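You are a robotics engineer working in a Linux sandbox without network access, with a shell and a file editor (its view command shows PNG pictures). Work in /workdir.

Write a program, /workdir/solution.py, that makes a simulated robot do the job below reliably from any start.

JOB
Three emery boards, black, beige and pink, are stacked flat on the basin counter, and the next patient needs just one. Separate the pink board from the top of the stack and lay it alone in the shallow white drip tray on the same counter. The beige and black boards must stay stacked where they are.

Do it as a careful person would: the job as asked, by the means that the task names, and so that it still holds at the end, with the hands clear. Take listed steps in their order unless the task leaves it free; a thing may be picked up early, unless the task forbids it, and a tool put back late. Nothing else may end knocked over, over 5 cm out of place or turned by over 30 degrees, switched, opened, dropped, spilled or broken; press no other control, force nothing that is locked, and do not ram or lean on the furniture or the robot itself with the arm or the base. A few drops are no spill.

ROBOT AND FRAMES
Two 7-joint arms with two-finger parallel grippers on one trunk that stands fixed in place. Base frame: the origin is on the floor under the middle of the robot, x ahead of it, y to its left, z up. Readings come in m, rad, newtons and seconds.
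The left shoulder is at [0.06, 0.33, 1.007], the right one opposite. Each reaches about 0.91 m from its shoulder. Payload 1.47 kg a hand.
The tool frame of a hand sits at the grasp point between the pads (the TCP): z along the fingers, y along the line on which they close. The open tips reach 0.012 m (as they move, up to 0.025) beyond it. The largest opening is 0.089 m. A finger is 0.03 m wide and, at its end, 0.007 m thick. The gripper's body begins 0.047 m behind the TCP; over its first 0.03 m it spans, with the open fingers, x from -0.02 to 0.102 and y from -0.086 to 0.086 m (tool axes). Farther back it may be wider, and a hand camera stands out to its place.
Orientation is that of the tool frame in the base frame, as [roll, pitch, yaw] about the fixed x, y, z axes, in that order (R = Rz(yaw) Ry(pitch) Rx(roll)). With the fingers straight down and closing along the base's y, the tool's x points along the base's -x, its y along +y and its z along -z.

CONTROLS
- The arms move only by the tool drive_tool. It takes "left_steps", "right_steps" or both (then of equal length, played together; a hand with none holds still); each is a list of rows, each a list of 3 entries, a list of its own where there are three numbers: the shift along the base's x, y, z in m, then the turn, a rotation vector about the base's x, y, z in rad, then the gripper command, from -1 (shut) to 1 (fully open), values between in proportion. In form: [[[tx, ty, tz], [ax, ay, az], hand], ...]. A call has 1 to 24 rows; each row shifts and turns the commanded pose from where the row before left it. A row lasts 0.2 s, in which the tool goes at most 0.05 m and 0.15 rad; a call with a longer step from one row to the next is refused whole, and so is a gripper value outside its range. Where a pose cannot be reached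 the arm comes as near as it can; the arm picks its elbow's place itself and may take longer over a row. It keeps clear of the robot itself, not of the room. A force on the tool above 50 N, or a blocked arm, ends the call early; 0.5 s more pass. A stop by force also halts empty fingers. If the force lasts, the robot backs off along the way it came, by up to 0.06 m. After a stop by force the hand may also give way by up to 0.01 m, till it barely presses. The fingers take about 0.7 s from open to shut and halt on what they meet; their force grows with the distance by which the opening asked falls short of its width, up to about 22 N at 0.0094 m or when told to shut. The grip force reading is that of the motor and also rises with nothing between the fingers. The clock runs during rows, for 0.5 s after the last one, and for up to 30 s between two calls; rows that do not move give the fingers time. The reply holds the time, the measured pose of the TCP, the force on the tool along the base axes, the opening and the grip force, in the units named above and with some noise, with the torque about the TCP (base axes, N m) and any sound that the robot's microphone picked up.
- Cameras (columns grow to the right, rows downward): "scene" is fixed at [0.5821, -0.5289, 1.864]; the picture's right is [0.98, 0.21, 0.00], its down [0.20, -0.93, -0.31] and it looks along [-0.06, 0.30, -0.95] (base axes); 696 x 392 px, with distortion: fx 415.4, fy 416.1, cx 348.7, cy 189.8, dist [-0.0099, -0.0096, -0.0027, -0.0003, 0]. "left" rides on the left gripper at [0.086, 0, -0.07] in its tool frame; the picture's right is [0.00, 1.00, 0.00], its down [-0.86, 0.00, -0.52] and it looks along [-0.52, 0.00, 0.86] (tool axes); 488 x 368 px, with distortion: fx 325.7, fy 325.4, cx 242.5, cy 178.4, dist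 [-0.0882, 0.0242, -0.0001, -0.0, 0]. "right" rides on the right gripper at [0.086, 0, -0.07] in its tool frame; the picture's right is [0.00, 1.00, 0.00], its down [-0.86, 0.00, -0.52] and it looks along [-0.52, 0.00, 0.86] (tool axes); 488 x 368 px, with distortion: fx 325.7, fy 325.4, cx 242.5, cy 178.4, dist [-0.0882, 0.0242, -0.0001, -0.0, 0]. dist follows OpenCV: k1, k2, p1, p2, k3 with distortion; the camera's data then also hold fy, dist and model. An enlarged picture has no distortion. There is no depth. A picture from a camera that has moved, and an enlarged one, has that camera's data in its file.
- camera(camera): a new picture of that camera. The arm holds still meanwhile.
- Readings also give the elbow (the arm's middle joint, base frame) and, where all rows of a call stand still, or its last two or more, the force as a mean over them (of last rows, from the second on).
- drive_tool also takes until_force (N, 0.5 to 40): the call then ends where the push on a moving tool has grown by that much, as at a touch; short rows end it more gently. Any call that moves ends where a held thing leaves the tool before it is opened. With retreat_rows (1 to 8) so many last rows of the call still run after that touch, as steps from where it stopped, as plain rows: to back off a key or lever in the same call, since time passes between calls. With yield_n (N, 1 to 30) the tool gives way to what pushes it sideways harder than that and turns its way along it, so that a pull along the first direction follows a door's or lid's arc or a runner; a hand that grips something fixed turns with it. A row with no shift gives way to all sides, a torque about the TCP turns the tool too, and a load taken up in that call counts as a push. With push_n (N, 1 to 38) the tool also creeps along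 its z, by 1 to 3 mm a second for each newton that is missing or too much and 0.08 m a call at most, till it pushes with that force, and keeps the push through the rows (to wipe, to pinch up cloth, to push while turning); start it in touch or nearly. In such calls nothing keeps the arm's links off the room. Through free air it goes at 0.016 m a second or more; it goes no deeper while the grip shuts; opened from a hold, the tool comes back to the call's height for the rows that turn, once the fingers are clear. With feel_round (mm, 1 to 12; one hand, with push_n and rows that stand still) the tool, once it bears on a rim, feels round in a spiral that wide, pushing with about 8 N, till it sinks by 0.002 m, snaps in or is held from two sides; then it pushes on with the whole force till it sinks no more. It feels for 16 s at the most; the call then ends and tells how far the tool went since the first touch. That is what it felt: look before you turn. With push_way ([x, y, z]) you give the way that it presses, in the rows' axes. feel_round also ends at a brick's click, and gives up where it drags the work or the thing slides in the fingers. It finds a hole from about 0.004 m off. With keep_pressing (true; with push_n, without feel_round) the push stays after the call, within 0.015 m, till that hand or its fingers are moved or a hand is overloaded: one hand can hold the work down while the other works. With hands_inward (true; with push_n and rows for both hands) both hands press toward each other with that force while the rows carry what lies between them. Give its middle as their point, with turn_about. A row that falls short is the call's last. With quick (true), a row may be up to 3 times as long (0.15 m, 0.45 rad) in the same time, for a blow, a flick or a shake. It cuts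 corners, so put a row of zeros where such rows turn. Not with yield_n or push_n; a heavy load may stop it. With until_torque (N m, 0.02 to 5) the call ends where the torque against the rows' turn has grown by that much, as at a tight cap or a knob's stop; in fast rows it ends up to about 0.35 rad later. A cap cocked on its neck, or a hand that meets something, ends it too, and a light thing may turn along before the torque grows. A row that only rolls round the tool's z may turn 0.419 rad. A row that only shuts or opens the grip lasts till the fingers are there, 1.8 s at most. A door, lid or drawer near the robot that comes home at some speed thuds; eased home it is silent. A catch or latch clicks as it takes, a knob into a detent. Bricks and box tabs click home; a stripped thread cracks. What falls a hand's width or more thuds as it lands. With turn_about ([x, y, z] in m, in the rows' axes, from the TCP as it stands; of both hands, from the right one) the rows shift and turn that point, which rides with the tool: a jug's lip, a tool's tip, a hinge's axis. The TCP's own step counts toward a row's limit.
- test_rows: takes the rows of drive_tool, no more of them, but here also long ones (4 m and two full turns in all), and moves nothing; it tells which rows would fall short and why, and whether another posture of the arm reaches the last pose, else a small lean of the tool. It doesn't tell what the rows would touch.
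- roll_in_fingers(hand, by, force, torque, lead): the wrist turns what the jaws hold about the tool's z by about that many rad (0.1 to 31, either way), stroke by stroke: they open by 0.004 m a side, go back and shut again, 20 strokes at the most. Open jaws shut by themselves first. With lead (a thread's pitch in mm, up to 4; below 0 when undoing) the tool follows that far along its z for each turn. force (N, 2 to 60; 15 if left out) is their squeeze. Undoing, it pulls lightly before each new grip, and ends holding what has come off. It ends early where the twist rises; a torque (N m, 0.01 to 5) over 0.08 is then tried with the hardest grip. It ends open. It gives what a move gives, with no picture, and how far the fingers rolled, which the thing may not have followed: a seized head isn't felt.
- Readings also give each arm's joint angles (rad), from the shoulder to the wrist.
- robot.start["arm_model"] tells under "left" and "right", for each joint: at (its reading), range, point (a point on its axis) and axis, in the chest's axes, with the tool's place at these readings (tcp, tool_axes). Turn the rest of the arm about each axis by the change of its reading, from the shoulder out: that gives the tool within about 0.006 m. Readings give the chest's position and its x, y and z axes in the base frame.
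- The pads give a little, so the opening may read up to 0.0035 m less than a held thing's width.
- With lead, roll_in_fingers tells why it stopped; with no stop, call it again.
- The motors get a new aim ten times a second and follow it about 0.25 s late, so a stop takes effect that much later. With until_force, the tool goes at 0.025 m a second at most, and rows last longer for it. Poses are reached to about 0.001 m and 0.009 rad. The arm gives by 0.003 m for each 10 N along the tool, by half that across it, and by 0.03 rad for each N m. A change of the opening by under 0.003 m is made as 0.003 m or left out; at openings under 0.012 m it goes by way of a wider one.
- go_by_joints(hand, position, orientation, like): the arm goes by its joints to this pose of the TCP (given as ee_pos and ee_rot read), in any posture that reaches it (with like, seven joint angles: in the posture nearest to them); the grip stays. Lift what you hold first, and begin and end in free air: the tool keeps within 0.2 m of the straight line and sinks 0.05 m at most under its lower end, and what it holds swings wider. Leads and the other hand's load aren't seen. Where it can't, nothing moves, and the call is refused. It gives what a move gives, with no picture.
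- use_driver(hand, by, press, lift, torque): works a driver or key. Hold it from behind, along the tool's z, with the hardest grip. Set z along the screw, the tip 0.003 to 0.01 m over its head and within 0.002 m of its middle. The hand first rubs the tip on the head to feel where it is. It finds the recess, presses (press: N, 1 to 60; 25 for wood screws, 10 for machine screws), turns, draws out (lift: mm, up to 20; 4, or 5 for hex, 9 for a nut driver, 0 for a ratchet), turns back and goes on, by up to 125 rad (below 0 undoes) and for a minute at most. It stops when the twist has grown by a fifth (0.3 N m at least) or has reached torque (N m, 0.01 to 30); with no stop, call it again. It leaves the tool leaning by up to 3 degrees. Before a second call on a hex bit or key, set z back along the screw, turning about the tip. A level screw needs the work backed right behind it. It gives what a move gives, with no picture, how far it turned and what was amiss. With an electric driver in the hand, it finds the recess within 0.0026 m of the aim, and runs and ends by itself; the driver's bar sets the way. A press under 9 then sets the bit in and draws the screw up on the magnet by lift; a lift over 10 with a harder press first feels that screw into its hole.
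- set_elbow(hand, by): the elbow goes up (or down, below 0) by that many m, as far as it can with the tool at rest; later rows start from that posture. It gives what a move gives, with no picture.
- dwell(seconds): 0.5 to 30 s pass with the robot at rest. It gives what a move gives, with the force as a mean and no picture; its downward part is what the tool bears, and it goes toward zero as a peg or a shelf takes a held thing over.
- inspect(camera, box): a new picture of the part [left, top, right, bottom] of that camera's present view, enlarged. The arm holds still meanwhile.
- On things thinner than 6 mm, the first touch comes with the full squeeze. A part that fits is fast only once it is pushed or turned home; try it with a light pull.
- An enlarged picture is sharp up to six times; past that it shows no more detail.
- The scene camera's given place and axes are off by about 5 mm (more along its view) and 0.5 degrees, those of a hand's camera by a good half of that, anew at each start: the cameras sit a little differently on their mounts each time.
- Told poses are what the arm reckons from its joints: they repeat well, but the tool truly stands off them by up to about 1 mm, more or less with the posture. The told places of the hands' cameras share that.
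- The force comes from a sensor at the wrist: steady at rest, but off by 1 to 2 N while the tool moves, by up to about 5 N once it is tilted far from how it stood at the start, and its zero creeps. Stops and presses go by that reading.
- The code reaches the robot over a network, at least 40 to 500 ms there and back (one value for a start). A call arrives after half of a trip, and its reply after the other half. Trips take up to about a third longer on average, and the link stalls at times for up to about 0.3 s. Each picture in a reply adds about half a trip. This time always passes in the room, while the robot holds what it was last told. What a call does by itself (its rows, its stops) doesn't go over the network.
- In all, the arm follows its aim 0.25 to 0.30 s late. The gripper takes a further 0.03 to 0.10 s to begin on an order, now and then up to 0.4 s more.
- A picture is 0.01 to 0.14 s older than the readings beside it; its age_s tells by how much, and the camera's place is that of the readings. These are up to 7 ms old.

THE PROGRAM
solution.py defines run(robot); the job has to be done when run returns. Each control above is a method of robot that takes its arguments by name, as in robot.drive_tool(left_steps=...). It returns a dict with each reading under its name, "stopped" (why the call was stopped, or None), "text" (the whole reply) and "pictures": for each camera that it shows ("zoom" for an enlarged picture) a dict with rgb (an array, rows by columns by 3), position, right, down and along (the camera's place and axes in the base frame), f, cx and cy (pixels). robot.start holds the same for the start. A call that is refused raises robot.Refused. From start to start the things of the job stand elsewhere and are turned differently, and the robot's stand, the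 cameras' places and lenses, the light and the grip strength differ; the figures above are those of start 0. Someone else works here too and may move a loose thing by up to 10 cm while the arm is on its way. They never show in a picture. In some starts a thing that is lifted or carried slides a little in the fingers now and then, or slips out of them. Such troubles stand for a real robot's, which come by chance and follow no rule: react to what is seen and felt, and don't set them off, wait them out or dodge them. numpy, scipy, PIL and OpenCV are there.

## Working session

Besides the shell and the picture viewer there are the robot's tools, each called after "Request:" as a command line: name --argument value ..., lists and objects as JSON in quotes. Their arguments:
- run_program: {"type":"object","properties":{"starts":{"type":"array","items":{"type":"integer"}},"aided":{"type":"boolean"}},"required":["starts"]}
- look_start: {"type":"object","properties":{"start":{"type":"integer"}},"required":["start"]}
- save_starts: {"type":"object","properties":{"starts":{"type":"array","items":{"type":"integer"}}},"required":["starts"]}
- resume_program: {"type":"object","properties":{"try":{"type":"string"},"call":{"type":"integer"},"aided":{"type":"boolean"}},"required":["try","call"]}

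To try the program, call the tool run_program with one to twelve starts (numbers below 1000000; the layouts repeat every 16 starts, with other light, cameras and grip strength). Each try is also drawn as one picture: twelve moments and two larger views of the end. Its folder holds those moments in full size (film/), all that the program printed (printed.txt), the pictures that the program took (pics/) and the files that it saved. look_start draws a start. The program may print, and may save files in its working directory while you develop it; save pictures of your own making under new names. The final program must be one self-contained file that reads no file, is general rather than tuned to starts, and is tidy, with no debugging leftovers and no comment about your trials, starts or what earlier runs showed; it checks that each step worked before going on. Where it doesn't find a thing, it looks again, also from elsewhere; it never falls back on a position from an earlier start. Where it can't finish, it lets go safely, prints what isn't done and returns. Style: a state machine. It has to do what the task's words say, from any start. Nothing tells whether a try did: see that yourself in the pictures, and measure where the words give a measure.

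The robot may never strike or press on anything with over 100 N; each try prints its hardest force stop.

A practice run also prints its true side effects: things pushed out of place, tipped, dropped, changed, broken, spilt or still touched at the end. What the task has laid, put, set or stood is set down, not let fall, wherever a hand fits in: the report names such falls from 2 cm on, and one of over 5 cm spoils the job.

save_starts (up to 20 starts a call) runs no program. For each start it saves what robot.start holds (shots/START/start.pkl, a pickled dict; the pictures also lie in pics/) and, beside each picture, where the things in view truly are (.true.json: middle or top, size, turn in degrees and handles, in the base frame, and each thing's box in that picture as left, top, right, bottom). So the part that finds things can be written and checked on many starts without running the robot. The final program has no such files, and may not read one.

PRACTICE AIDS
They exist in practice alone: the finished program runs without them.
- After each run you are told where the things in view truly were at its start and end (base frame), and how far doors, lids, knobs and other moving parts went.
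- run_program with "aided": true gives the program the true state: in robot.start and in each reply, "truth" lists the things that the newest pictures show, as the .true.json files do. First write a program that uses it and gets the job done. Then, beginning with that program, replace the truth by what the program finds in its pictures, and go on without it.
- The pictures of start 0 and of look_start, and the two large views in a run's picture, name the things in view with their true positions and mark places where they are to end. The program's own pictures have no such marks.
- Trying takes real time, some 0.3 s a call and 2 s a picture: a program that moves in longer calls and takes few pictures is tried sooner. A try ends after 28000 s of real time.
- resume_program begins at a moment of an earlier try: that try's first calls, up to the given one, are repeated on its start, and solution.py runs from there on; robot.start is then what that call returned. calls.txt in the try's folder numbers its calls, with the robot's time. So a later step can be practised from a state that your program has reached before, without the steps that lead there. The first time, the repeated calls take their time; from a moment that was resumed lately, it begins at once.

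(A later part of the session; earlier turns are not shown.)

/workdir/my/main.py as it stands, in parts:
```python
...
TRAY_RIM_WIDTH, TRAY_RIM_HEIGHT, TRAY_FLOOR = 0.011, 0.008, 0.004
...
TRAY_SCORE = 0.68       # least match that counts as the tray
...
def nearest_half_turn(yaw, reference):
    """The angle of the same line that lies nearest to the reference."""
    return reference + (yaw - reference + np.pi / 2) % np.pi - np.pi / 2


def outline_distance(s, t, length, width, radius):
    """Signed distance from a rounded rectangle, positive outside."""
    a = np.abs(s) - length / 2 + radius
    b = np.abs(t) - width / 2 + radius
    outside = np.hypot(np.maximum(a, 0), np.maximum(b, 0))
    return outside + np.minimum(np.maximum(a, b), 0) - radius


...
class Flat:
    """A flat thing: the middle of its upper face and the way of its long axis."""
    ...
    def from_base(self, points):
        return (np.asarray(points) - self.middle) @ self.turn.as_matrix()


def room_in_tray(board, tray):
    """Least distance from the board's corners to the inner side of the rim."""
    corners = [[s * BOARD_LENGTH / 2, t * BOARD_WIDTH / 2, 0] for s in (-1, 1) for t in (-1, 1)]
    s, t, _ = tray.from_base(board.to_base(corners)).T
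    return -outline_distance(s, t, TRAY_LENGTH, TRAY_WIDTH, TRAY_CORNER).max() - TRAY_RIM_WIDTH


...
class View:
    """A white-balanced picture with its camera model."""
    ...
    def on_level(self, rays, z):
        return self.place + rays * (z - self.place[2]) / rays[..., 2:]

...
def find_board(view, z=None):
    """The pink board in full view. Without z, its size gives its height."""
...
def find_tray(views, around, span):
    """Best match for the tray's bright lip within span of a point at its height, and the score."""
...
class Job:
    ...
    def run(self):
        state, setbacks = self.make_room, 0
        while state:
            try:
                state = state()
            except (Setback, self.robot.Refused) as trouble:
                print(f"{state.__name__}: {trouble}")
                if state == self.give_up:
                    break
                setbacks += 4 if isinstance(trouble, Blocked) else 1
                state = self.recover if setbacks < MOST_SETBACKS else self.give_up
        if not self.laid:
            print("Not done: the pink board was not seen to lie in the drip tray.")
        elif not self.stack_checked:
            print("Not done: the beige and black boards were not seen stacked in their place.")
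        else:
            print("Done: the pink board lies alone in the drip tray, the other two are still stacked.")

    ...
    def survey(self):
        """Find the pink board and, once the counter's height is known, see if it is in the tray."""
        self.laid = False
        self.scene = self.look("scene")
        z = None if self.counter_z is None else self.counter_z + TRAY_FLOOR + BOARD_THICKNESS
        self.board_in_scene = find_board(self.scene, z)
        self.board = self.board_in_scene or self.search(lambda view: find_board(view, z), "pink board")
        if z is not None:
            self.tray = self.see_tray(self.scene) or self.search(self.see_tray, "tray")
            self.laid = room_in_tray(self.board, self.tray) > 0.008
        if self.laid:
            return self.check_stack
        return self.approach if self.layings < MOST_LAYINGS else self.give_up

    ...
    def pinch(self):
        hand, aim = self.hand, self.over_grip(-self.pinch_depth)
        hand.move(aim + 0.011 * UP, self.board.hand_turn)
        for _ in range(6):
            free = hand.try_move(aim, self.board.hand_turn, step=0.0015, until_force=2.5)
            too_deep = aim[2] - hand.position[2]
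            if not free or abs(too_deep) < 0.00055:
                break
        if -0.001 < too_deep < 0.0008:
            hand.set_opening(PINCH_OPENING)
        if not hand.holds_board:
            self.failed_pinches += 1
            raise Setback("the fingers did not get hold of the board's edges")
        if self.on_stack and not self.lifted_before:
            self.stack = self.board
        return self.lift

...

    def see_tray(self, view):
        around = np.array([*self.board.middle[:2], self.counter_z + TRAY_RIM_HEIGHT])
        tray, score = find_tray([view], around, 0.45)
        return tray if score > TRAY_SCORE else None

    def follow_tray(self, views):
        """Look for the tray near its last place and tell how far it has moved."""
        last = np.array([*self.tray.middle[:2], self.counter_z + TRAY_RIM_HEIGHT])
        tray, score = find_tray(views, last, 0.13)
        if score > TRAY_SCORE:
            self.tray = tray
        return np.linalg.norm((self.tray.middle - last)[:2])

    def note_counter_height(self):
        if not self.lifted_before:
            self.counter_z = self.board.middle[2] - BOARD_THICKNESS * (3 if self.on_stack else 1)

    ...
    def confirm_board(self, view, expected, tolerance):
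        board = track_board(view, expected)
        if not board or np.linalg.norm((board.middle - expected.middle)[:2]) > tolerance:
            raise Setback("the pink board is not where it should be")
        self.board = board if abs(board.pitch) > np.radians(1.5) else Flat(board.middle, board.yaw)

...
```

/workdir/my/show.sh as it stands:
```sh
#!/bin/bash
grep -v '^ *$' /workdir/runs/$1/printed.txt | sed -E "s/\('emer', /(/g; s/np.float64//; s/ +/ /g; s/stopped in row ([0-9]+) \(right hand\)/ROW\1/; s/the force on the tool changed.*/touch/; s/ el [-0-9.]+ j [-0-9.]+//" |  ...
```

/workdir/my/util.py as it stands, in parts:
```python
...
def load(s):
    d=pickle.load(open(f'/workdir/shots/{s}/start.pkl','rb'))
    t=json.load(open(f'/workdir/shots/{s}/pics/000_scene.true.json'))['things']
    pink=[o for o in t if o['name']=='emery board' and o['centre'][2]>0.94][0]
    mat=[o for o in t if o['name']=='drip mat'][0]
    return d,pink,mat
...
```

View /workdir/runs/019_start28/film.png

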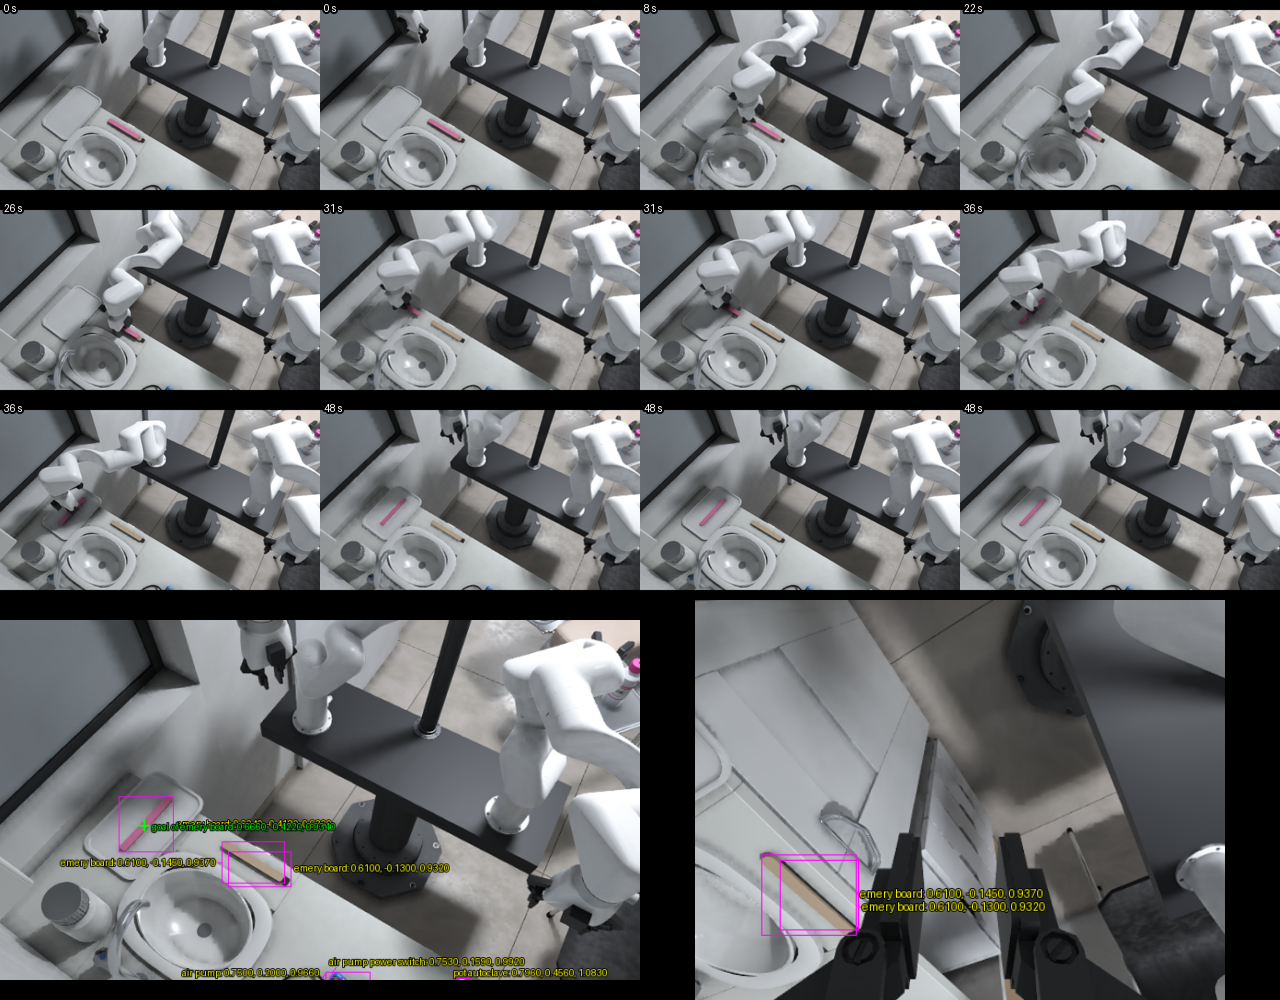

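```bash
cd /workdir/my && python - <<'E'
s=open('main.py').read()
s=s.replace("if not free or abs(too_deep) < 0.00055:","if not free or -0.0008 < too_deep < 0.00055:")
s=s.replace("""        return tray if score > TRAY_SCORE else None
""","""        where_it_was = self.tray and level_distance(tray, self.tray) < 0.015
        return tray if score > TRAY_SCORE or where_it_was else None
""")
s=s.replace("""            self.laid = room_in_tray(self.board, self.tray) > 0.008
""","""            placed = self.layings > 0 or level_distance(self.board, self.tray) < 0.02
            self.laid = placed and room_in_tray(self.board, self.tray) > 0.008
""")
s=s.replace('''def room_in_tray(board, tray):''','''def level_distance(one, other):
    return np.linalg.norm((one.middle - other.middle)[:2])


def room_in_tray(board, tray):''')
s=s.replace("if not board or np.linalg.norm((board.middle - expected.middle)[:2]) > tolerance:","if not board or level_distance(board, expected) > tolerance:")
old=s[s.index("        last = np.array([*self.tray.middle[:2], self.counter_z + TRAY_RIM_HEIGHT])"):s.index("    def note_counter_height")]
s=s.replace(old,"""        last = self.tray
        tray, score = find_tray(views, self.at_rim_height(last.middle), 0.13)
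        if score > TRAY_SCORE:
            self.tray = tray
        return level_distance(self.tray, last)

""")
s=s.replace("""        around = np.array([*self.board.middle[:2], self.counter_z + TRAY_RIM_HEIGHT])
        tray, score = find_tray([view], around, 0.45)
""","""        tray, score = find_tray([view], self.at_rim_height(self.board.middle), 0.45)
""")
s=s.replace("""    def see_tray(self, view):""","""    def at_rim_height(self, point):
        return np.array([point[0], point[1], self.counter_z + TRAY_RIM_HEIGHT])

    def see_tray(self, view):""")
s=s.replace("Not done: the pink board was not seen to lie in the drip tray.","Not done: the pink board has not been seen laid in the drip tray.")
open('main.py','w').write(s)
E
cat main.py dev_tail.py > ../solution.py; python -c "import main"
```

```text
(no output)
```

Request:
save_starts --starts '[56,57,58,59,60,61,62,63,64,65,66,67,68,69,70,71,72,73,74,75]'

```text
shots/56: start.pkl, pics/000_scene.true.json, pics/000_right.true.json, pics/000_left.true.json
shots/57: start.pkl, pics/000_scene.true.json, pics/000_right.true.json, pics/000_left.true.json
shots/58: start.pkl, pics/000_scene.true.json, pics/000_right.true.json, pics/000_left.true.json
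shots/59: start.pkl, pics/000_scene.true.json, pics/000_right.true.json, pics/000_left.true.json
shots/60: start.pkl, pics/000_scene.true.json, pics/000_right.true.json, pics/000_left.true.json
shots/61: start.pkl, pics/000_scene.true.json, pics/000_right.true.json, pics/000_left.true.json
shots/62: start.pkl, pics/000_scene.true.json, pics/000_right.true.json, pics/000_left.true.json
shots/63: start.pkl, pics/000_scene.true.json, pics/000_right.true.json, pics/000_left.true.json
shots/64: start.pkl, pics/000_scene.true.json, pics/000_right.true.json, pics/000_left.true.json
shots/65: start.pkl, pics/000_scene.true.json, pics/000_right.true.json, pics/000_left.true.json
shots/66: start.pkl, pics/000_scene.true.json, pics/000_right.true.json, pics/000_left.true.json
shots/67: start.pkl, pics/000_scene.true.json, pics/000_right.true.json, pics/000_left.true.json
shots/68: start.pkl, pics/000_scene.true.json, pics/000_right.true.json, pics/000_left.true.json
shots/69: start.pkl, pics/000_scene.true.json, pics/000_right.true.json, pics/000_left.true.json
shots/70: start.pkl, pics/000_scene.true.json, pics/000_right.true.json, pics/000_left.true.json
shots/71: start.pkl, pics/000_scene.true.json, pics/000_right.true.json, pics/000_left.true.json
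shots/72: start.pkl, pics/000_scene.true.json, pics/000_right.true.json, pics/000_left.true.json
shots/73: start.pkl, pics/000_scene.true.json, pics/000_right.true.json, pics/000_left.true.json
shots/74: start.pkl, pics/000_scene.true.json, pics/000_right.true.json, pics/000_left.true.json
shots/75: start.pkl, pics/000_scene.true.json, pics/000_right.true.json, pics/000_left.true.json
```

Request:
save_starts --starts '[76,77,78,79,80,81,82,83,84,85,86,87,88,89,90,91,92,93,94,95]'

```text
shots/76: start.pkl, pics/000_scene.true.json, pics/000_right.true.json, pics/000_left.true.json
shots/77: start.pkl, pics/000_scene.true.json, pics/000_right.true.json, pics/000_left.true.json
shots/78: start.pkl, pics/000_scene.true.json, pics/000_right.true.json, pics/000_left.true.json
shots/79: start.pkl, pics/000_scene.true.json, pics/000_right.true.json, pics/000_left.true.json
shots/80: start.pkl, pics/000_scene.true.json, pics/000_right.true.json, pics/000_left.true.json
shots/81: start.pkl, pics/000_scene.true.json, pics/000_right.true.json, pics/000_left.true.json
shots/82: start.pkl, pics/000_scene.true.json, pics/000_right.true.json, pics/000_left.true.json
shots/83: start.pkl, pics/000_scene.true.json, pics/000_right.true.json, pics/000_left.true.json
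shots/84: start.pkl, pics/000_scene.true.json, pics/000_right.true.json, pics/000_left.true.json
shots/85: start.pkl, pics/000_scene.true.json, pics/000_right.true.json, pics/000_left.true.json
shots/86: start.pkl, pics/000_scene.true.json, pics/000_right.true.json, pics/000_left.true.json
shots/87: start.pkl, pics/000_scene.true.json, pics/000_right.true.json, pics/000_left.true.json
shots/88: start.pkl, pics/000_scene.true.json, pics/000_right.true.json, pics/000_left.true.json
shots/89: start.pkl, pics/000_scene.true.json, pics/000_right.true.json, pics/000_left.true.json
shots/90: start.pkl, pics/000_scene.true.json, pics/000_right.true.json, pics/000_left.true.json
shots/91: start.pkl, pics/000_scene.true.json, pics/000_right.true.json, pics/000_left.true.json
shots/92: start.pkl, pics/000_scene.true.json, pics/000_right.true.json, pics/000_left.true.json
shots/93: start.pkl, pics/000_scene.true.json, pics/000_right.true.json, pics/000_left.true.json
shots/94: start.pkl, pics/000_scene.true.json, pics/000_right.true.json, pics/000_left.true.json
shots/95: start.pkl, pics/000_scene.true.json, pics/000_right.true.json, pics/000_left.true.json
```

```bash
cd /workdir/my && cat > t5.py <<'E'
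import sys,glob,pickle,os,json
os.environ['OMP_NUM_THREADS']='1';os.environ['OPENBLAS_NUM_THREADS']='1'
from main import *
from multiprocessing import Pool
np.set_printoptions(precision=2, suppress=True,linewidth=200)
def one(d):
    s=pickle.load(open(d+'/start.pkl','rb'));T=json.load(open(d+'/pics/000_scene.true.json'))['things']
    t=[o for o in T if o['name']=='emery board'][0];m=[o for o in T if o['name']=='drip mat'][0]
    v=View(s['pictures']['scene']);b=find_board(v)
    if b is None: return [int(d.split('/')[-1])]+[np.nan]*7
    top=np.array(t['centre'])+[0,0,.0022];e=(b.middle-top)*1000
    v.place+=top-v.on_level(b.middle-v.place,top[2])
    tr,sc=find_tray([v],np.array([*top[:2],0.938]),0.45)
    return [int(d.split('/')[-1]),*e,sc,*((tr.middle-m['top'])[:2]*1000),np.degrees(nearest_half_turn(tr.yaw-np.radians(m['yaw']),0))]
if __name__=='__main__':
    E=np.array(Pool(2).map(one,sorted(glob.glob('/workdir/shots/*'))))
    print(len(E),E[np.isnan(E[:,1]),0]);print(np.nanpercentile(E,[0,5,50,95,100],axis=0));print(E[np.argsort(E[:,4])[:8]])
E
time python t5.py
```

```text
96 []
[[  0.   -14.26 -18.98 -24.35   0.67  -8.    -4.    -1.  ]
 [  4.75  -9.83 -12.29 -21.63   0.82  -4.    -3.    -1.  ]
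 [ 47.5   -2.68  -0.27  -7.97   0.95  -1.     1.     0.  ]
 [ 90.25   9.45  11.17   3.79   1.08   1.     3.25   1.  ]
 [ 95.    12.2   18.57  10.66   1.16   3.     5.     2.  ]]
[[ 90.    -8.18   1.14 -16.23   0.67  -8.     2.     0.  ]
 [ 82.    -4.05   0.35 -21.36   0.68  -1.     5.     1.  ]
 [ 74.    -8.08   2.95 -21.62   0.71   0.     4.     0.  ]
 [ 35.    -2.05  -4.98  -7.23   0.8   -0.     0.     1.  ]
 [ 89.     3.16  -4.88  10.66   0.81  -1.    -3.     0.  ]
 [ 66.    -3.86   2.7   -7.42   0.82  -1.    -1.    -1.  ]
 [ 32.    -8.71  -9.72 -13.52   0.85  -4.    -1.     0.  ]
 [ 51.    -2.17  -8.26 -10.61   0.86  -4.     2.     1.  ]]
real	1m53.599s
user	3m38.245s
sys	0m5.992s
```

```bash
cd /workdir/my && python - <<'E'
from PIL import Image
import numpy as np
a=[np.array(Image.open(f'/workdir/shots/{n}/pics/000_scene.png').convert('RGB').resize((696,392))) for n in(90,82,74,89)]
Image.fromarray(np.vstack([np.hstack(a[:2]),np.hstack(a[2:])])).save('refl.png')
E
```

```text
(no output)
```

View /workdir/my/refl.png

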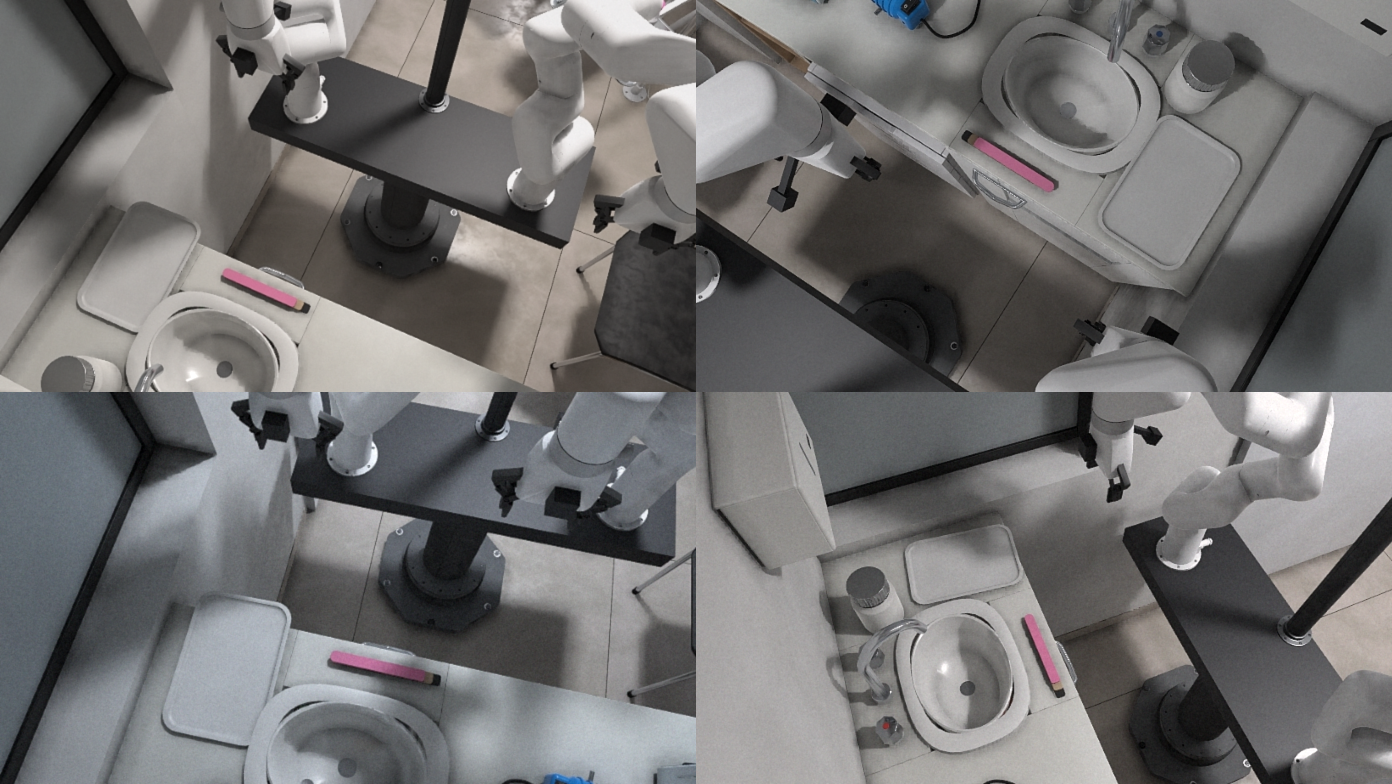

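Request:
run_program --starts '[90,82,74,89,35,40,41,42]' --aided true

```text
start 90: the program ran to its end; ended at 81 s after 42 calls; force stops 0; side effects: none; picture: runs/022_start90/film.png
truly, at the start (base frame, m): emery board middle [0.61, -0.16, 0.941], turned -90.0 degrees; drip mat top [0.666, -0.418, 0.934], turned 2.0 degrees; pot autoclave start button middle [0.665, 0.367, 0.97], slid to -0.0 (shut 0.0, open 0.003); emery board middle [0.61, -0.145, 0.937], turned -90.0 degrees; emery board middle [0.61, -0.13, 0.932], turned -90.0 degrees
truly, at the end (base frame, m): emery board middle [0.664, -0.415, 0.936], turned -178.0 degrees; drip mat top [0.666, -0.418, 0.934], turned 2.0 degrees; pot autoclave start button middle [0.665, 0.367, 0.97], slid to -0.0 (shut 0.0, open 0.003); emery board middle [0.61, -0.145, 0.937], turned -90.0 degrees; emery board middle [0.61, -0.13, 0.932], turned -90.0 degrees
truly, parts that move: pot autoclave start button slides from 0 (shut) to 3 (open) mm: -0 at the start, -0 to -0 on the way, -0 at the end; towel dispenser cover turns from 0 (shut) to 92 (open) degrees: -0 at the start, -0 to -0 on the way, -0 at the end
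.9373] y-176.7 p3.8)
      find_tray (F([ 0.6638 -0.415   0.938 ] y2.0 p0.0), np.float64(0.6946106666868662))
      room_in_tray 0.03390510696497738
      cover 0.8958457401857587
      cover 3.421089100453177e-06
Done: the pink board lies alone in the drip tray, the other two are still stacked.
.

start 82: the program ran to its end; ended at 68 s after 47 calls; force stops 0; side effects: none; picture: runs/022_start82/film.png
truly, at the start (base frame, m): emery board middle [0.61, -0.16, 0.941], turned -90.0 degrees; drip mat top [0.723, -0.429, 0.934], turned -1.0 degrees; emery board middle [0.61, -0.13, 0.932], turned -90.0 degrees; emery board middle [0.61, -0.145, 0.937], turned -90.0 degrees; air pump power switch middle [0.753, 0.159, 0.992], turned to -10.0 degrees (shut -10.0, open 10.0); drip tray middle [0.723, -0.429, 0.934], turned -1.0 degrees; air pump middle [0.75, 0.2, 0.966], turned -98.0 degrees; pot autoclave start button middle [0.665, 0.367, 0.97], slid to -0.0 (shut 0.0, open 0.003)
truly, at the end (base frame, m): emery board middle [0.728, -0.43, 0.936], turned -180.0 degrees; drip mat top [0.723, -0.429, 0.934], turned -1.0 degrees; pot autoclave start button middle [0.665, 0.367, 0.97], slid to -0.0 (shut 0.0, open 0.003); emery board middle [0.61, -0.145, 0.937], turned -90.0 degrees; emery board middle [0.61, -0.13, 0.932], turned -90.0 degrees; air pump power switch middle [0.753, 0.159, 0.992], turned to -10.0 degrees (shut -10.0, open 10.0); air pump middle [0.75, 0.2, 0.966], turned -98.0 degrees
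truly, parts that move: air pump power switch turns from -10 (shut) to 10 (open) degrees: -10 at the start, -10 to -10 on the way, -10 at the end; pot autoclave start button slides from 0 (shut) to 3 (open) mm: -0 at the start, -0 to -0 on the way, -0 at the end; cold tap turns from 0 (shut) to 120 (open) degrees: 0 at the start, 0 to 0 on the way, 0 at the end; hot tap turns from 0 (shut) to 120 (open) degrees: 0 at the start, 0 to 0 on the way, 0 at the end; towel dispenser cover turns from 0 (shut) to 92 (open) degrees: -0 at the start, -0 to -0 on the way, -0 at the end
382] y-180.1 p-2.9)
      find_tray (F([ 0.7217 -0.4288  0.9384] y0.0 p0.0), np.float64(0.6565339134044933))
      room_in_tray 0.030090816352880367
      cover 0.8928969965638407
      cover 0.0058998804805534474
Done: the pink board lies alone in the drip tray, the other two are still stacked.
.

start 74: the program ran to its end; ended at 62 s after 34 calls; force stops 0; side effects: none; picture: runs/022_start74/film.png
truly, at the start (base frame, m): emery board middle [0.61, -0.16, 0.941], turned -90.0 degrees; drip mat top [0.666, -0.418, 0.934], turned 2.0 degrees; emery board middle [0.61, -0.13, 0.932], turned -90.0 degrees; emery board middle [0.61, -0.145, 0.937], turned -90.0 degrees; drip tray middle [0.666, -0.418, 0.934], turned 2.0 degrees; air pump power switch middle [0.753, 0.159, 0.992], turned to -10.0 degrees (shut -10.0, open 10.0)
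truly, at the end (base frame, m): emery board middle [0.67, -0.418, 0.936], turned -178.0 degrees; drip mat top [0.666, -0.418, 0.934], turned 2.0 degrees; pot autoclave start button middle [0.665, 0.367, 0.97], slid to -0.0 (shut 0.0, open 0.003); emery board middle [0.61, -0.145, 0.937], turned -90.0 degrees; emery board middle [0.61, -0.13, 0.932], turned -90.0 degrees
truly, parts that move: air pump power switch turns from -10 (shut) to 10 (open) degrees: -10 at the start, -10 to -10 on the way, -10 at the end; pot autoclave start button slides from 0 (shut) to 3 (open) mm: -0 at the start, -0 to -0 on the way, -0 at the end
0.9375] y-176.4 p4.1)
      find_tray (F([ 0.6645 -0.4187  0.9383] y2.0 p0.0), np.float64(0.7336144999483462))
      room_in_tray 0.027978803355887382
      cover 0.8663908427147655
      cover 0.01795636587536131
Done: the pink board lies alone in the drip tray, the other two are still stacked.
.

start 89: the program ran to its end; ended at 94 s after 65 calls; force stops 0; side effects: none; picture: runs/022_start89/film.png
truly, at the start (base frame, m): emery board middle [0.56, -0.11, 0.941], turned -90.0 degrees; drip mat top [0.653, -0.383, 0.934], turned -6.0 degrees; pot autoclave start button middle [0.615, 0.417, 0.97], slid to -0.0 (shut 0.0, open 0.003); pot autoclave middle [0.746, 0.505, 1.083], turned -86.0 degrees; toe spreader middle [0.653, 0.721, 0.936]; air pump middle [0.7, 0.25, 0.966], turned -98.0 degrees; emery board middle [0.56, -0.095, 0.937], turned -90.0 degrees; emery board middle [0.56, -0.08, 0.932], turned -90.0 degrees; drip tray middle [0.653, -0.383, 0.934], turned -6.0 degrees
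truly, at the end (base frame, m): emery board middle [0.652, -0.383, 0.936], turned 174.0 degrees; drip mat top [0.653, -0.383, 0.934], turned -6.0 degrees; pot autoclave start button middle [0.615, 0.417, 0.97], slid to -0.0 (shut 0.0, open 0.003); pot autoclave middle [0.746, 0.505, 1.083], turned -86.0 degrees; toe spreader middle [0.653, 0.721, 0.936]; air pump middle [0.7, 0.25, 0.966], turned -98.0 degrees; emery board middle [0.561, -0.095, 0.937], turned -91.0 degrees; emery board middle [0.56, -0.08, 0.932], turned -90.0 degrees; drip tray middle [0.653, -0.383, 0.934], turned -6.0 degrees
truly, parts that move: pot autoclave start button slides from 0 (shut) to 3 (open) mm: -0 at the start, -0 to -0 on the way, -0 at the end; cold tap turns from 0 (shut) to 120 (open) degrees: 0 at the start, 0 to 0 on the way, 0 at the end; hot tap turns from 0 (shut) to 120 (open) degrees: 0 at the start, 0 to 0 on the way, 0 at the end; towel dispenser cover turns from 0 (shut) to 92 (open) degrees: -0 at the start, -0 to -0 on the way, -0 at the end
9377] y-186.4 p-0.3)
      find_tray (F([ 0.6519 -0.3841  0.9383] y174.0 p0.0), np.float64(0.7640807324515763))
      room_in_tray 0.03194057497760214
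      cover 0.9491747381171837
      cover 0.02693503659473805
Done: the pink board lies alone in the drip tray, the other two are still stacked.
.

start 35: the program ran to its end; ended at 50 s after 34 calls; force stops 0; side effects: none; picture: runs/022_start35/film.png
truly, at the start (base frame, m): emery board middle [0.61, -0.11, 0.941], turned -90.0 degrees; drip mat top [0.676, -0.37, 0.934], turned -5.0 degrees; emery board middle [0.61, -0.095, 0.937], turned -90.0 degrees; emery board middle [0.61, -0.08, 0.932], turned -90.0 degrees; drip tray middle [0.676, -0.37, 0.934], turned -5.0 degrees
truly, at the end (base frame, m): emery board middle [0.679, -0.372, 0.936], turned 176.0 degrees; drip mat top [0.676, -0.37, 0.934], turned -5.0 degrees; emery board middle [0.61, -0.095, 0.937], turned -90.0 degrees
truly, parts that move: cold tap turns from 0 (shut) to 120 (open) degrees: 0 at the start, 0 to 0 on the way, 0 at the end; hot tap turns from 0 (shut) to 120 (open) degrees: 0 at the start, 0 to 0 on the way, 0 at the end; air pump power switch turns from -10 (shut) to 10 (open) degrees: -10 at the start, -10 to -10 on the way, -10 at the end; towel dispenser cover turns from 0 (shut) to 92 (open) degrees: -0 at the start, -0 to -0 on the way, -0 at the end
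84] y-183.9 p-0.4)
      find_tray (F([ 0.6772 -0.3725  0.9378] y176.0 p0.0), np.float64(0.7989025502034294))
      room_in_tray 0.027855312505966717
      cover 0.8850552438804684
      cover 0.001754559935652974
Done: the pink board lies alone in the drip tray, the other two are still stacked.
.

start 40: the program ran to its end; ended at 43 s after 29 calls; force stops 0; side effects: none; picture: runs/022_start40/film.png
truly, at the start (base frame, m): emery board middle [0.56, -0.16, 0.941], turned -90.0 degrees; drip mat top [0.646, -0.441, 0.934], turned -16.0 degrees; pot autoclave start button middle [0.615, 0.367, 0.97], slid to -0.0 (shut 0.0, open 0.003); pot autoclave middle [0.746, 0.456, 1.083], turned -86.0 degrees; toe spreader middle [0.653, 0.671, 0.936]; air pump middle [0.7, 0.2, 0.966], turned -98.0 degrees; drip tray middle [0.646, -0.441, 0.934], turned -16.0 degrees; air pump power switch middle [0.703, 0.159, 0.992], turned to -10.0 degrees (shut -10.0, open 10.0); charger lead middle [0.656, 0.786, 0.933]; emery board middle [0.56, -0.145, 0.937], turned -90.0 degrees; charger middle [0.733, 0.742, 0.942], turned -70.0 degrees
truly, at the end (base frame, m): emery board middle [0.643, -0.443, 0.936], turned 178.0 degrees; drip mat top [0.646, -0.441, 0.934], turned -16.0 degrees; pot autoclave start button middle [0.615, 0.367, 0.97], slid to -0.0 (shut 0.0, open 0.003); pot autoclave middle [0.746, 0.456, 1.083], turned -86.0 degrees; toe spreader middle [0.653, 0.671, 0.936]; air pump middle [0.7, 0.2, 0.966], turned -98.0 degrees; emery board middle [0.56, -0.145, 0.937], turned -90.0 degrees; emery board middle [0.56, -0.13, 0.932], turned -90.0 degrees; air pump power switch middle [0.703, 0.159, 0.992], turned to -10.0 degrees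 (shut -10.0, open 10.0); charger lead middle [0.656, 0.786, 0.933]; charger middle [0.733, 0.742, 0.942], turned -70.0 degrees
truly, parts that move: pot autoclave start button slides from 0 (shut) to 3 (open) mm: -0 at the start, -0 to -0 on the way, -0 at the end; air pump power switch turns from -10 (shut) to 10 (open) degrees: -10 at the start, -10 to -10 on the way, -10 at the end; cold tap turns from 0 (shut) to 120 (open) degrees: 0 at the start, 0 to 0 on the way, 0 at the end; hot tap turns from 0 (shut) to 120 (open) degrees: 0 at the start, 0 to 0 on the way, 0 at the end; towel dispenser cover turns from 0 (shut) to 92 (open) degrees: -0 at the start, -0 to -0 on the way, -0 at the end
.6456 -0.4434  0.9371] y-181.0 p1.2)
      find_tray (F([ 0.6476 -0.4414  0.9379] y164.0 p0.0), np.float64(1.0169744608200875))
      room_in_tray 0.03294613276898352
      cover 0.8770623628192786
      cover 0.0
Done: the pink board lies alone in the drip tray, the other two are still stacked.
.

start 41: the program ran to its end; ended at 50 s after 34 calls; force stops 0; side effects: none; picture: runs/022_start41/film.png
truly, at the start (base frame, m): emery board middle [0.56, -0.11, 0.941], turned -90.0 degrees; drip mat top [0.653, -0.383, 0.934], turned -6.0 degrees; drip tray middle [0.653, -0.383, 0.934], turned -6.0 degrees; emery board middle [0.56, -0.08, 0.932], turned -90.0 degrees; emery board middle [0.56, -0.095, 0.937], turned -90.0 degrees
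truly, at the end (base frame, m): emery board middle [0.653, -0.382, 0.936], turned 174.0 degrees; drip mat top [0.653, -0.383, 0.934], turned -6.0 degrees; pot autoclave start button middle [0.615, 0.417, 0.97], slid to -0.0 (shut 0.0, open 0.003); emery board middle [0.56, -0.095, 0.937], turned -90.0 degrees; emery board middle [0.56, -0.08, 0.932], turned -90.0 degrees; air pump power switch middle [0.703, 0.209, 0.992], turned to -10.0 degrees (shut -10.0, open 10.0); air pump middle [0.7, 0.25, 0.966], turned -98.0 degrees; drip tray middle [0.653, -0.383, 0.934], turned -6.0 degrees
truly, parts that move: pot autoclave start button slides from 0 (shut) to 3 (open) mm: -0 at the start, -0 to -0 on the way, -0 at the end; air pump power switch turns from -10 (shut) to 10 (open) degrees: -10 at the start, -10 to -10 on the way, -10 at the end; cold tap turns from 0 (shut) to 120 (open) degrees: 0 at the start, 0 to 0 on the way, 0 at the end; hot tap turns from 0 (shut) to 120 (open) degrees: 0 at the start, 0 to 0 on the way, 0 at the end
377] y-186.0 p-1.4)
      find_tray (F([ 0.6496 -0.3806  0.9383] y174.0 p0.0), np.float64(1.030177739703955))
      room_in_tray 0.03203367437811272
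      cover 0.8947272490498535
      cover 0.0007872722140487649
Done: the pink board lies alone in the drip tray, the other two are still stacked.
.

start 42: the program ran to its end; ended at 51 s after 34 calls; force stops 0; side effects: none; picture: runs/022_start42/film.png
truly, at the start (base frame, m): emery board middle [0.61, -0.16, 0.941], turned -90.0 degrees; drip mat top [0.666, -0.418, 0.934], turned 2.0 degrees; emery board middle [0.61, -0.13, 0.932], turned -90.0 degrees; emery board middle [0.61, -0.145, 0.937], turned -90.0 degrees; drip tray middle [0.666, -0.418, 0.934], turned 2.0 degrees; air pump power switch middle [0.753, 0.159, 0.992], turned to -10.0 degrees (shut -10.0, open 10.0)
truly, at the end (base frame, m): emery board middle [0.668, -0.421, 0.936], turned -178.0 degrees; drip mat top [0.666, -0.418, 0.934], turned 2.0 degrees; pot autoclave start button middle [0.665, 0.367, 0.97], slid to -0.0 (shut 0.0, open 0.003); emery board middle [0.61, -0.145, 0.937], turned -90.0 degrees; emery board middle [0.61, -0.13, 0.932], turned -90.0 degrees; air pump power switch middle [0.753, 0.159, 0.992], turned to -10.0 degrees (shut -10.0, open 10.0); air pump middle [0.75, 0.2, 0.966], turned -98.0 degrees
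truly, parts that move: air pump power switch turns from -10 (shut) to 10 (open) degrees: -10 at the start, -10 to -10 on the way, -10 at the end; pot autoclave start button slides from 0 (shut) to 3 (open) mm: -0 at the start, -0 to -0 on the way, -0 at the end; cold tap turns from 0 (shut) to 120 (open) degrees: 0 at the start, 0 to 0 on the way, 0 at the end; hot tap turns from 0 (shut) to 120 (open) degrees: 0 at the start, 0 to 0 on the way, 0 at the end; towel dispenser cover turns from 0 (shut) to 92 (open) degrees: -0 at the start, -0 to -0 on the way, -0 at the end
 0.9381] y-178.0 p1.4)
      find_tray (F([ 0.665  -0.4189  0.9383] y2.0 p0.0), np.float64(0.93776049350787))
      room_in_tray 0.030165925841360627
      cover 0.8823306866801668
      cover 0.008625852937055978
Done: the pink board lies alone in the drip tray, the other two are still stacked.
.
```

```bash
cd /workdir/my && for s in 90 82 89 40; do echo == $s; ./show.sh 022_start$s 110 | grep -E '^[a-z_]+:|find_tray|survey PIC' | cut -c1-90; done; ./show.sh 022_start40 150 | tail -18; cat > t6.py <<'E'
import sys,glob,pickle,os,json
os.environ['OMP_NUM_THREADS']='1';os.environ['OPENBLAS_NUM_THREADS']='1'
import main
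from main import *
from multiprocessing import Pool
np.set_printoptions(precision=2, suppress=True,linewidth=200)
ef=main.edge_field
def one(d):
    s=pickle.load(open(d+'/start.pkl','rb'));T=json.load(open(d+'/pics/000_scene.true.json'))['things']
    t=[o for o in T if o['name']=='emery board'][0];m=[o for o in T if o['name']=='drip mat'][0]
    v=View(s['pictures']['scene']);tray=Flat(np.array(m['top']),np.radians(m['yaw']))
    def hidden(view,grid):
        p=tray.from_base(grid);return ef(view,grid)*(outline_distance(p[...,0],p[...,1],.26,.178,.028)>0.025)
    main.edge_field=hidden
    tr,sc=find_tray([v],np.array([*t['centre'][:2],0.938]),0.45)
    return [int(d.split('/')[-1]),sc,*(tr.middle-t['centre'])[:2]]
if __name__=='__main__':
    E=np.array(Pool(2).map(one,sorted(glob.glob('/workdir/shots/*'))))
    print(np.percentile(E[:,1],[0,50,90,95,100]));print(E[np.argsort(-E[:,1])[:8]])
E
python t6.py
```

```text
== 90
1 survey PIC scene [([0.61, -0.16, 0.941], -90.0, 0), ([0.61, -0.145, 0.937], -90.0, 0), (
 find_tray (F([ 0.662 -0.4168 0.9355] y2.0 p0.0), (0.6297586439644672))
choose_grip: the tray is not in view
10 survey PIC scene [([0.61, -0.16, 0.941], -90.0, 0), ([0.61, -0.145, 0.937], -90.0, 0), 
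 find_tray (F([ 0.6632 -0.4181 0.9355] y0.0 p0.0), (0.7113381319539469))
 find_tray (F([ 0.664 -0.4165 0.9361] y2.0 p0.0), (0.720310326401392))
 find_tray (F([ 0.664 -0.4165 0.938 ] y2.0 p0.0), (0.8333172976798624))
 find_tray (F([ 0.664 -0.4165 0.938 ] y2.0 p0.0), (0.7577453284130711))
42 survey PIC scene [([0.664, -0.415, 0.936], -178.0, 0), ([0.61, -0.145, 0.937], -90.0, 0
 find_tray (F([ 0.6638 -0.415 0.938 ] y2.0 p0.0), (0.6946106666868662))
== 82
2 survey PIC scene [([0.61, -0.16, 0.941], -90.0, 0), ('drip', [0.723, -0.429, 0.934], -1.
 find_tray (F([ 0.7347 -0.4278 0.9408] y0.0 p0.0), (0.5921388474571523))
choose_grip: the tray is not in view
11 survey PIC scene [([0.61, -0.16, 0.941], -90.0, 0), ([0.61, -0.145, 0.937], -90.0, 0), 
 find_tray (F([ 0.7214 -0.4284 0.9408] y0.0 p0.0), (0.6131432400677399))
13 survey PIC right [([0.61, -0.16, 0.941], -90.0, 0), ([0.61, -0.145, 0.937], -90.0, 0), 
 find_tray (F([ 0.7174 -0.4284 0.9408] y178.0 p0.0), (0.9476866690082139))
 find_tray (F([ 0.7225 -0.4294 0.9403] y0.0 p0.0), (0.6209146781720634))
 find_tray (F([ 0.7205 -0.4294 0.9384] y0.0 p0.0), (0.6773256523131619))
 find_tray (F([ 0.7225 -0.4294 0.9384] y178.0 p0.0), (0.41971154623977464))
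47 survey PIC scene [([0.728, -0.43, 0.936], -180.0, 0), ([0.61, -0.145, 0.937], -90.0, 0)
 find_tray (F([ 0.7217 -0.4288 0.9384] y0.0 p0.0), (0.6565339134044933))
== 89
1 survey PIC scene [([0.56, -0.11, 0.941], -90.0, 0), ([0.56, -0.095, 0.937], -90.0, 0), (
 find_tray (F([ 0.6522 -0.3872 0.9354] y174.0 p0.0), (0.7894915288288527))
 find_tray (F([ 0.6522 -0.3852 0.9383] y174.0 p0.0), (0.6696586740222024))
draw_off: the board has slipped out of the fingers
26 survey PIC scene [([0.562, -0.255, 0.941], -89.0, 1), ([0.561, -0.095, 0.937], -90.0, 0
 find_tray (F([ 0.6516 -0.3852 0.9383] y174.0 p0.0), (0.7283138562014991))
 find_tray (F([ 0.6518 -0.3827 0.9383] y174.0 p0.0), (0.711398241418273))
 find_tray (F([ 0.6558 -0.3847 0.9383] y174.0 p0.0), (0.4812073116032014))
 find_tray (F([ 0.6538 -0.3827 0.9383] y174.0 p0.0), (0.8576354202547435))
65 survey PIC scene [([0.652, -0.383, 0.936], 174.0, 0), ([0.561, -0.095, 0.937], -91.0, 0
 find_tray (F([ 0.6519 -0.3841 0.9383] y174.0 p0.0), (0.7640807324515763))
== 40
1 survey PIC scene [([0.56, -0.16, 0.941], -90.0, 0), ('drip', [0.646, -0.441, 0.934], -16
 find_tray (F([ 0.6475 -0.4407 0.9378] y164.0 p0.0), (1.0701585241310987))
 find_tray (F([ 0.6475 -0.4407 0.9379] y164.0 p0.0), (1.013015514641177))
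carry: the board has slipped out of the fingers
29 survey PIC scene [([0.643, -0.443, 0.936], 178.0, 0), ([0.56, -0.145, 0.937], -90.0, 0)
 find_tray (F([ 0.6476 -0.4414 0.9379] y164.0 p0.0), (1.0169744608200875))
 track_board F([ 0.556 -0.4011 0.9513] y-90.5 p0.1)
23 draw_off PIC scene [([0.556, -0.4, 0.948], -90.0, 0), ('drip', [0.646, -0.441, 0.934], -16.0, 0), ([0.56, -0.145, 0.937], -90.0, 0), ([0.56, -0.13,
 cover 0.8953896191249363
 cover 0.0
24 carry 35.6 [0.6468, -0.4417, 0.9719] [179.9 -0.1 172.6] F [0.3, -0.1, -0.1] o 0.0155 0.1 ROW22: the held thing left the tool; the commanded pose is
carry: the board has slipped out of the fingers
25 recover 36.8 [0.6468, -0.4417, 0.972] [179.8 0. 172.8] F [0.0, 0.3, -0.1] o 0.0155 0.1 
26 recover 38.2 [0.6465, -0.4416, 0.987] [179.8 0. 172.8] F [0.2, 0.1, 0.0] o 0.0155 0.1 
27 recover 39.8 [0.6468, -0.4412, 1.0802] [179.8 0. 172.8] F [-0.1, -0.2, -0.2] o 0.0155 0.1 
28 recover JOINTS 42.6 [0.2998, -0.2803, 1.1896] [-180. 0.2 -120. ] F [-0.4, 0.1, -0.1] o 0.0155 0.1 el -0.17 j [-0.86 -0.86 0.46 1.94 0.38 1.98 1.71]
29 survey PIC scene [([0.643, -0.443, 0.936], 178.0, 0), ([0.56, -0.145, 0.937], -90.0, 0), ([0.56, -0.13, 0.932], -90.0, 0)]
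 find_board F([ 0.6456 -0.4434 0.9371] y-181.0 p1.2)
 find_tray (F([ 0.6476 -0.4414 0.9379] y164.0 p0.0), (1.0169744608200875))
 room_in_tray 0.03294613276898352
 cover 0.8770623628192786
 cover 0.0
Done: the pink board lies alone in the drip tray, the other two are still stacked.
.
[0.35 0.47 0.54 0.56 0.6 ]
[[40.    0.6  -0.17 -0.  ]
 [54.    0.57  0.39 -0.01]
 [32.    0.57 -0.16 -0.05]
 [80.    0.56 -0.21 -0.07]
 [77.    0.56  0.35 -0.01]
 [75.    0.56 -0.26  0.1 ]
 [48.    0.56 -0.18  0.18]
 [42.    0.55 -0.17  0.34]]
```

```bash
cd /workdir && cp my/main.py solution.py && python -m pyflakes solution.py 2>&1 | head; python -c "import solution"; awk 'length>112' solution.py; grep -nE 'truth|open\(|pickle|print\(' solution.py; wc -l solution.py
```

```text
python3.13: No module named pyflakes
430:                print(f"{state.__name__}: {trouble}")
436:            print("Not done: the pink board has not been seen laid in the drip tray.")
438:            print("Not done: the beige and black boards were not seen stacked in their place.")
440:            print("Done: the pink board lies alone in the drip tray, the other two are still stacked.")
709 solution.py
```

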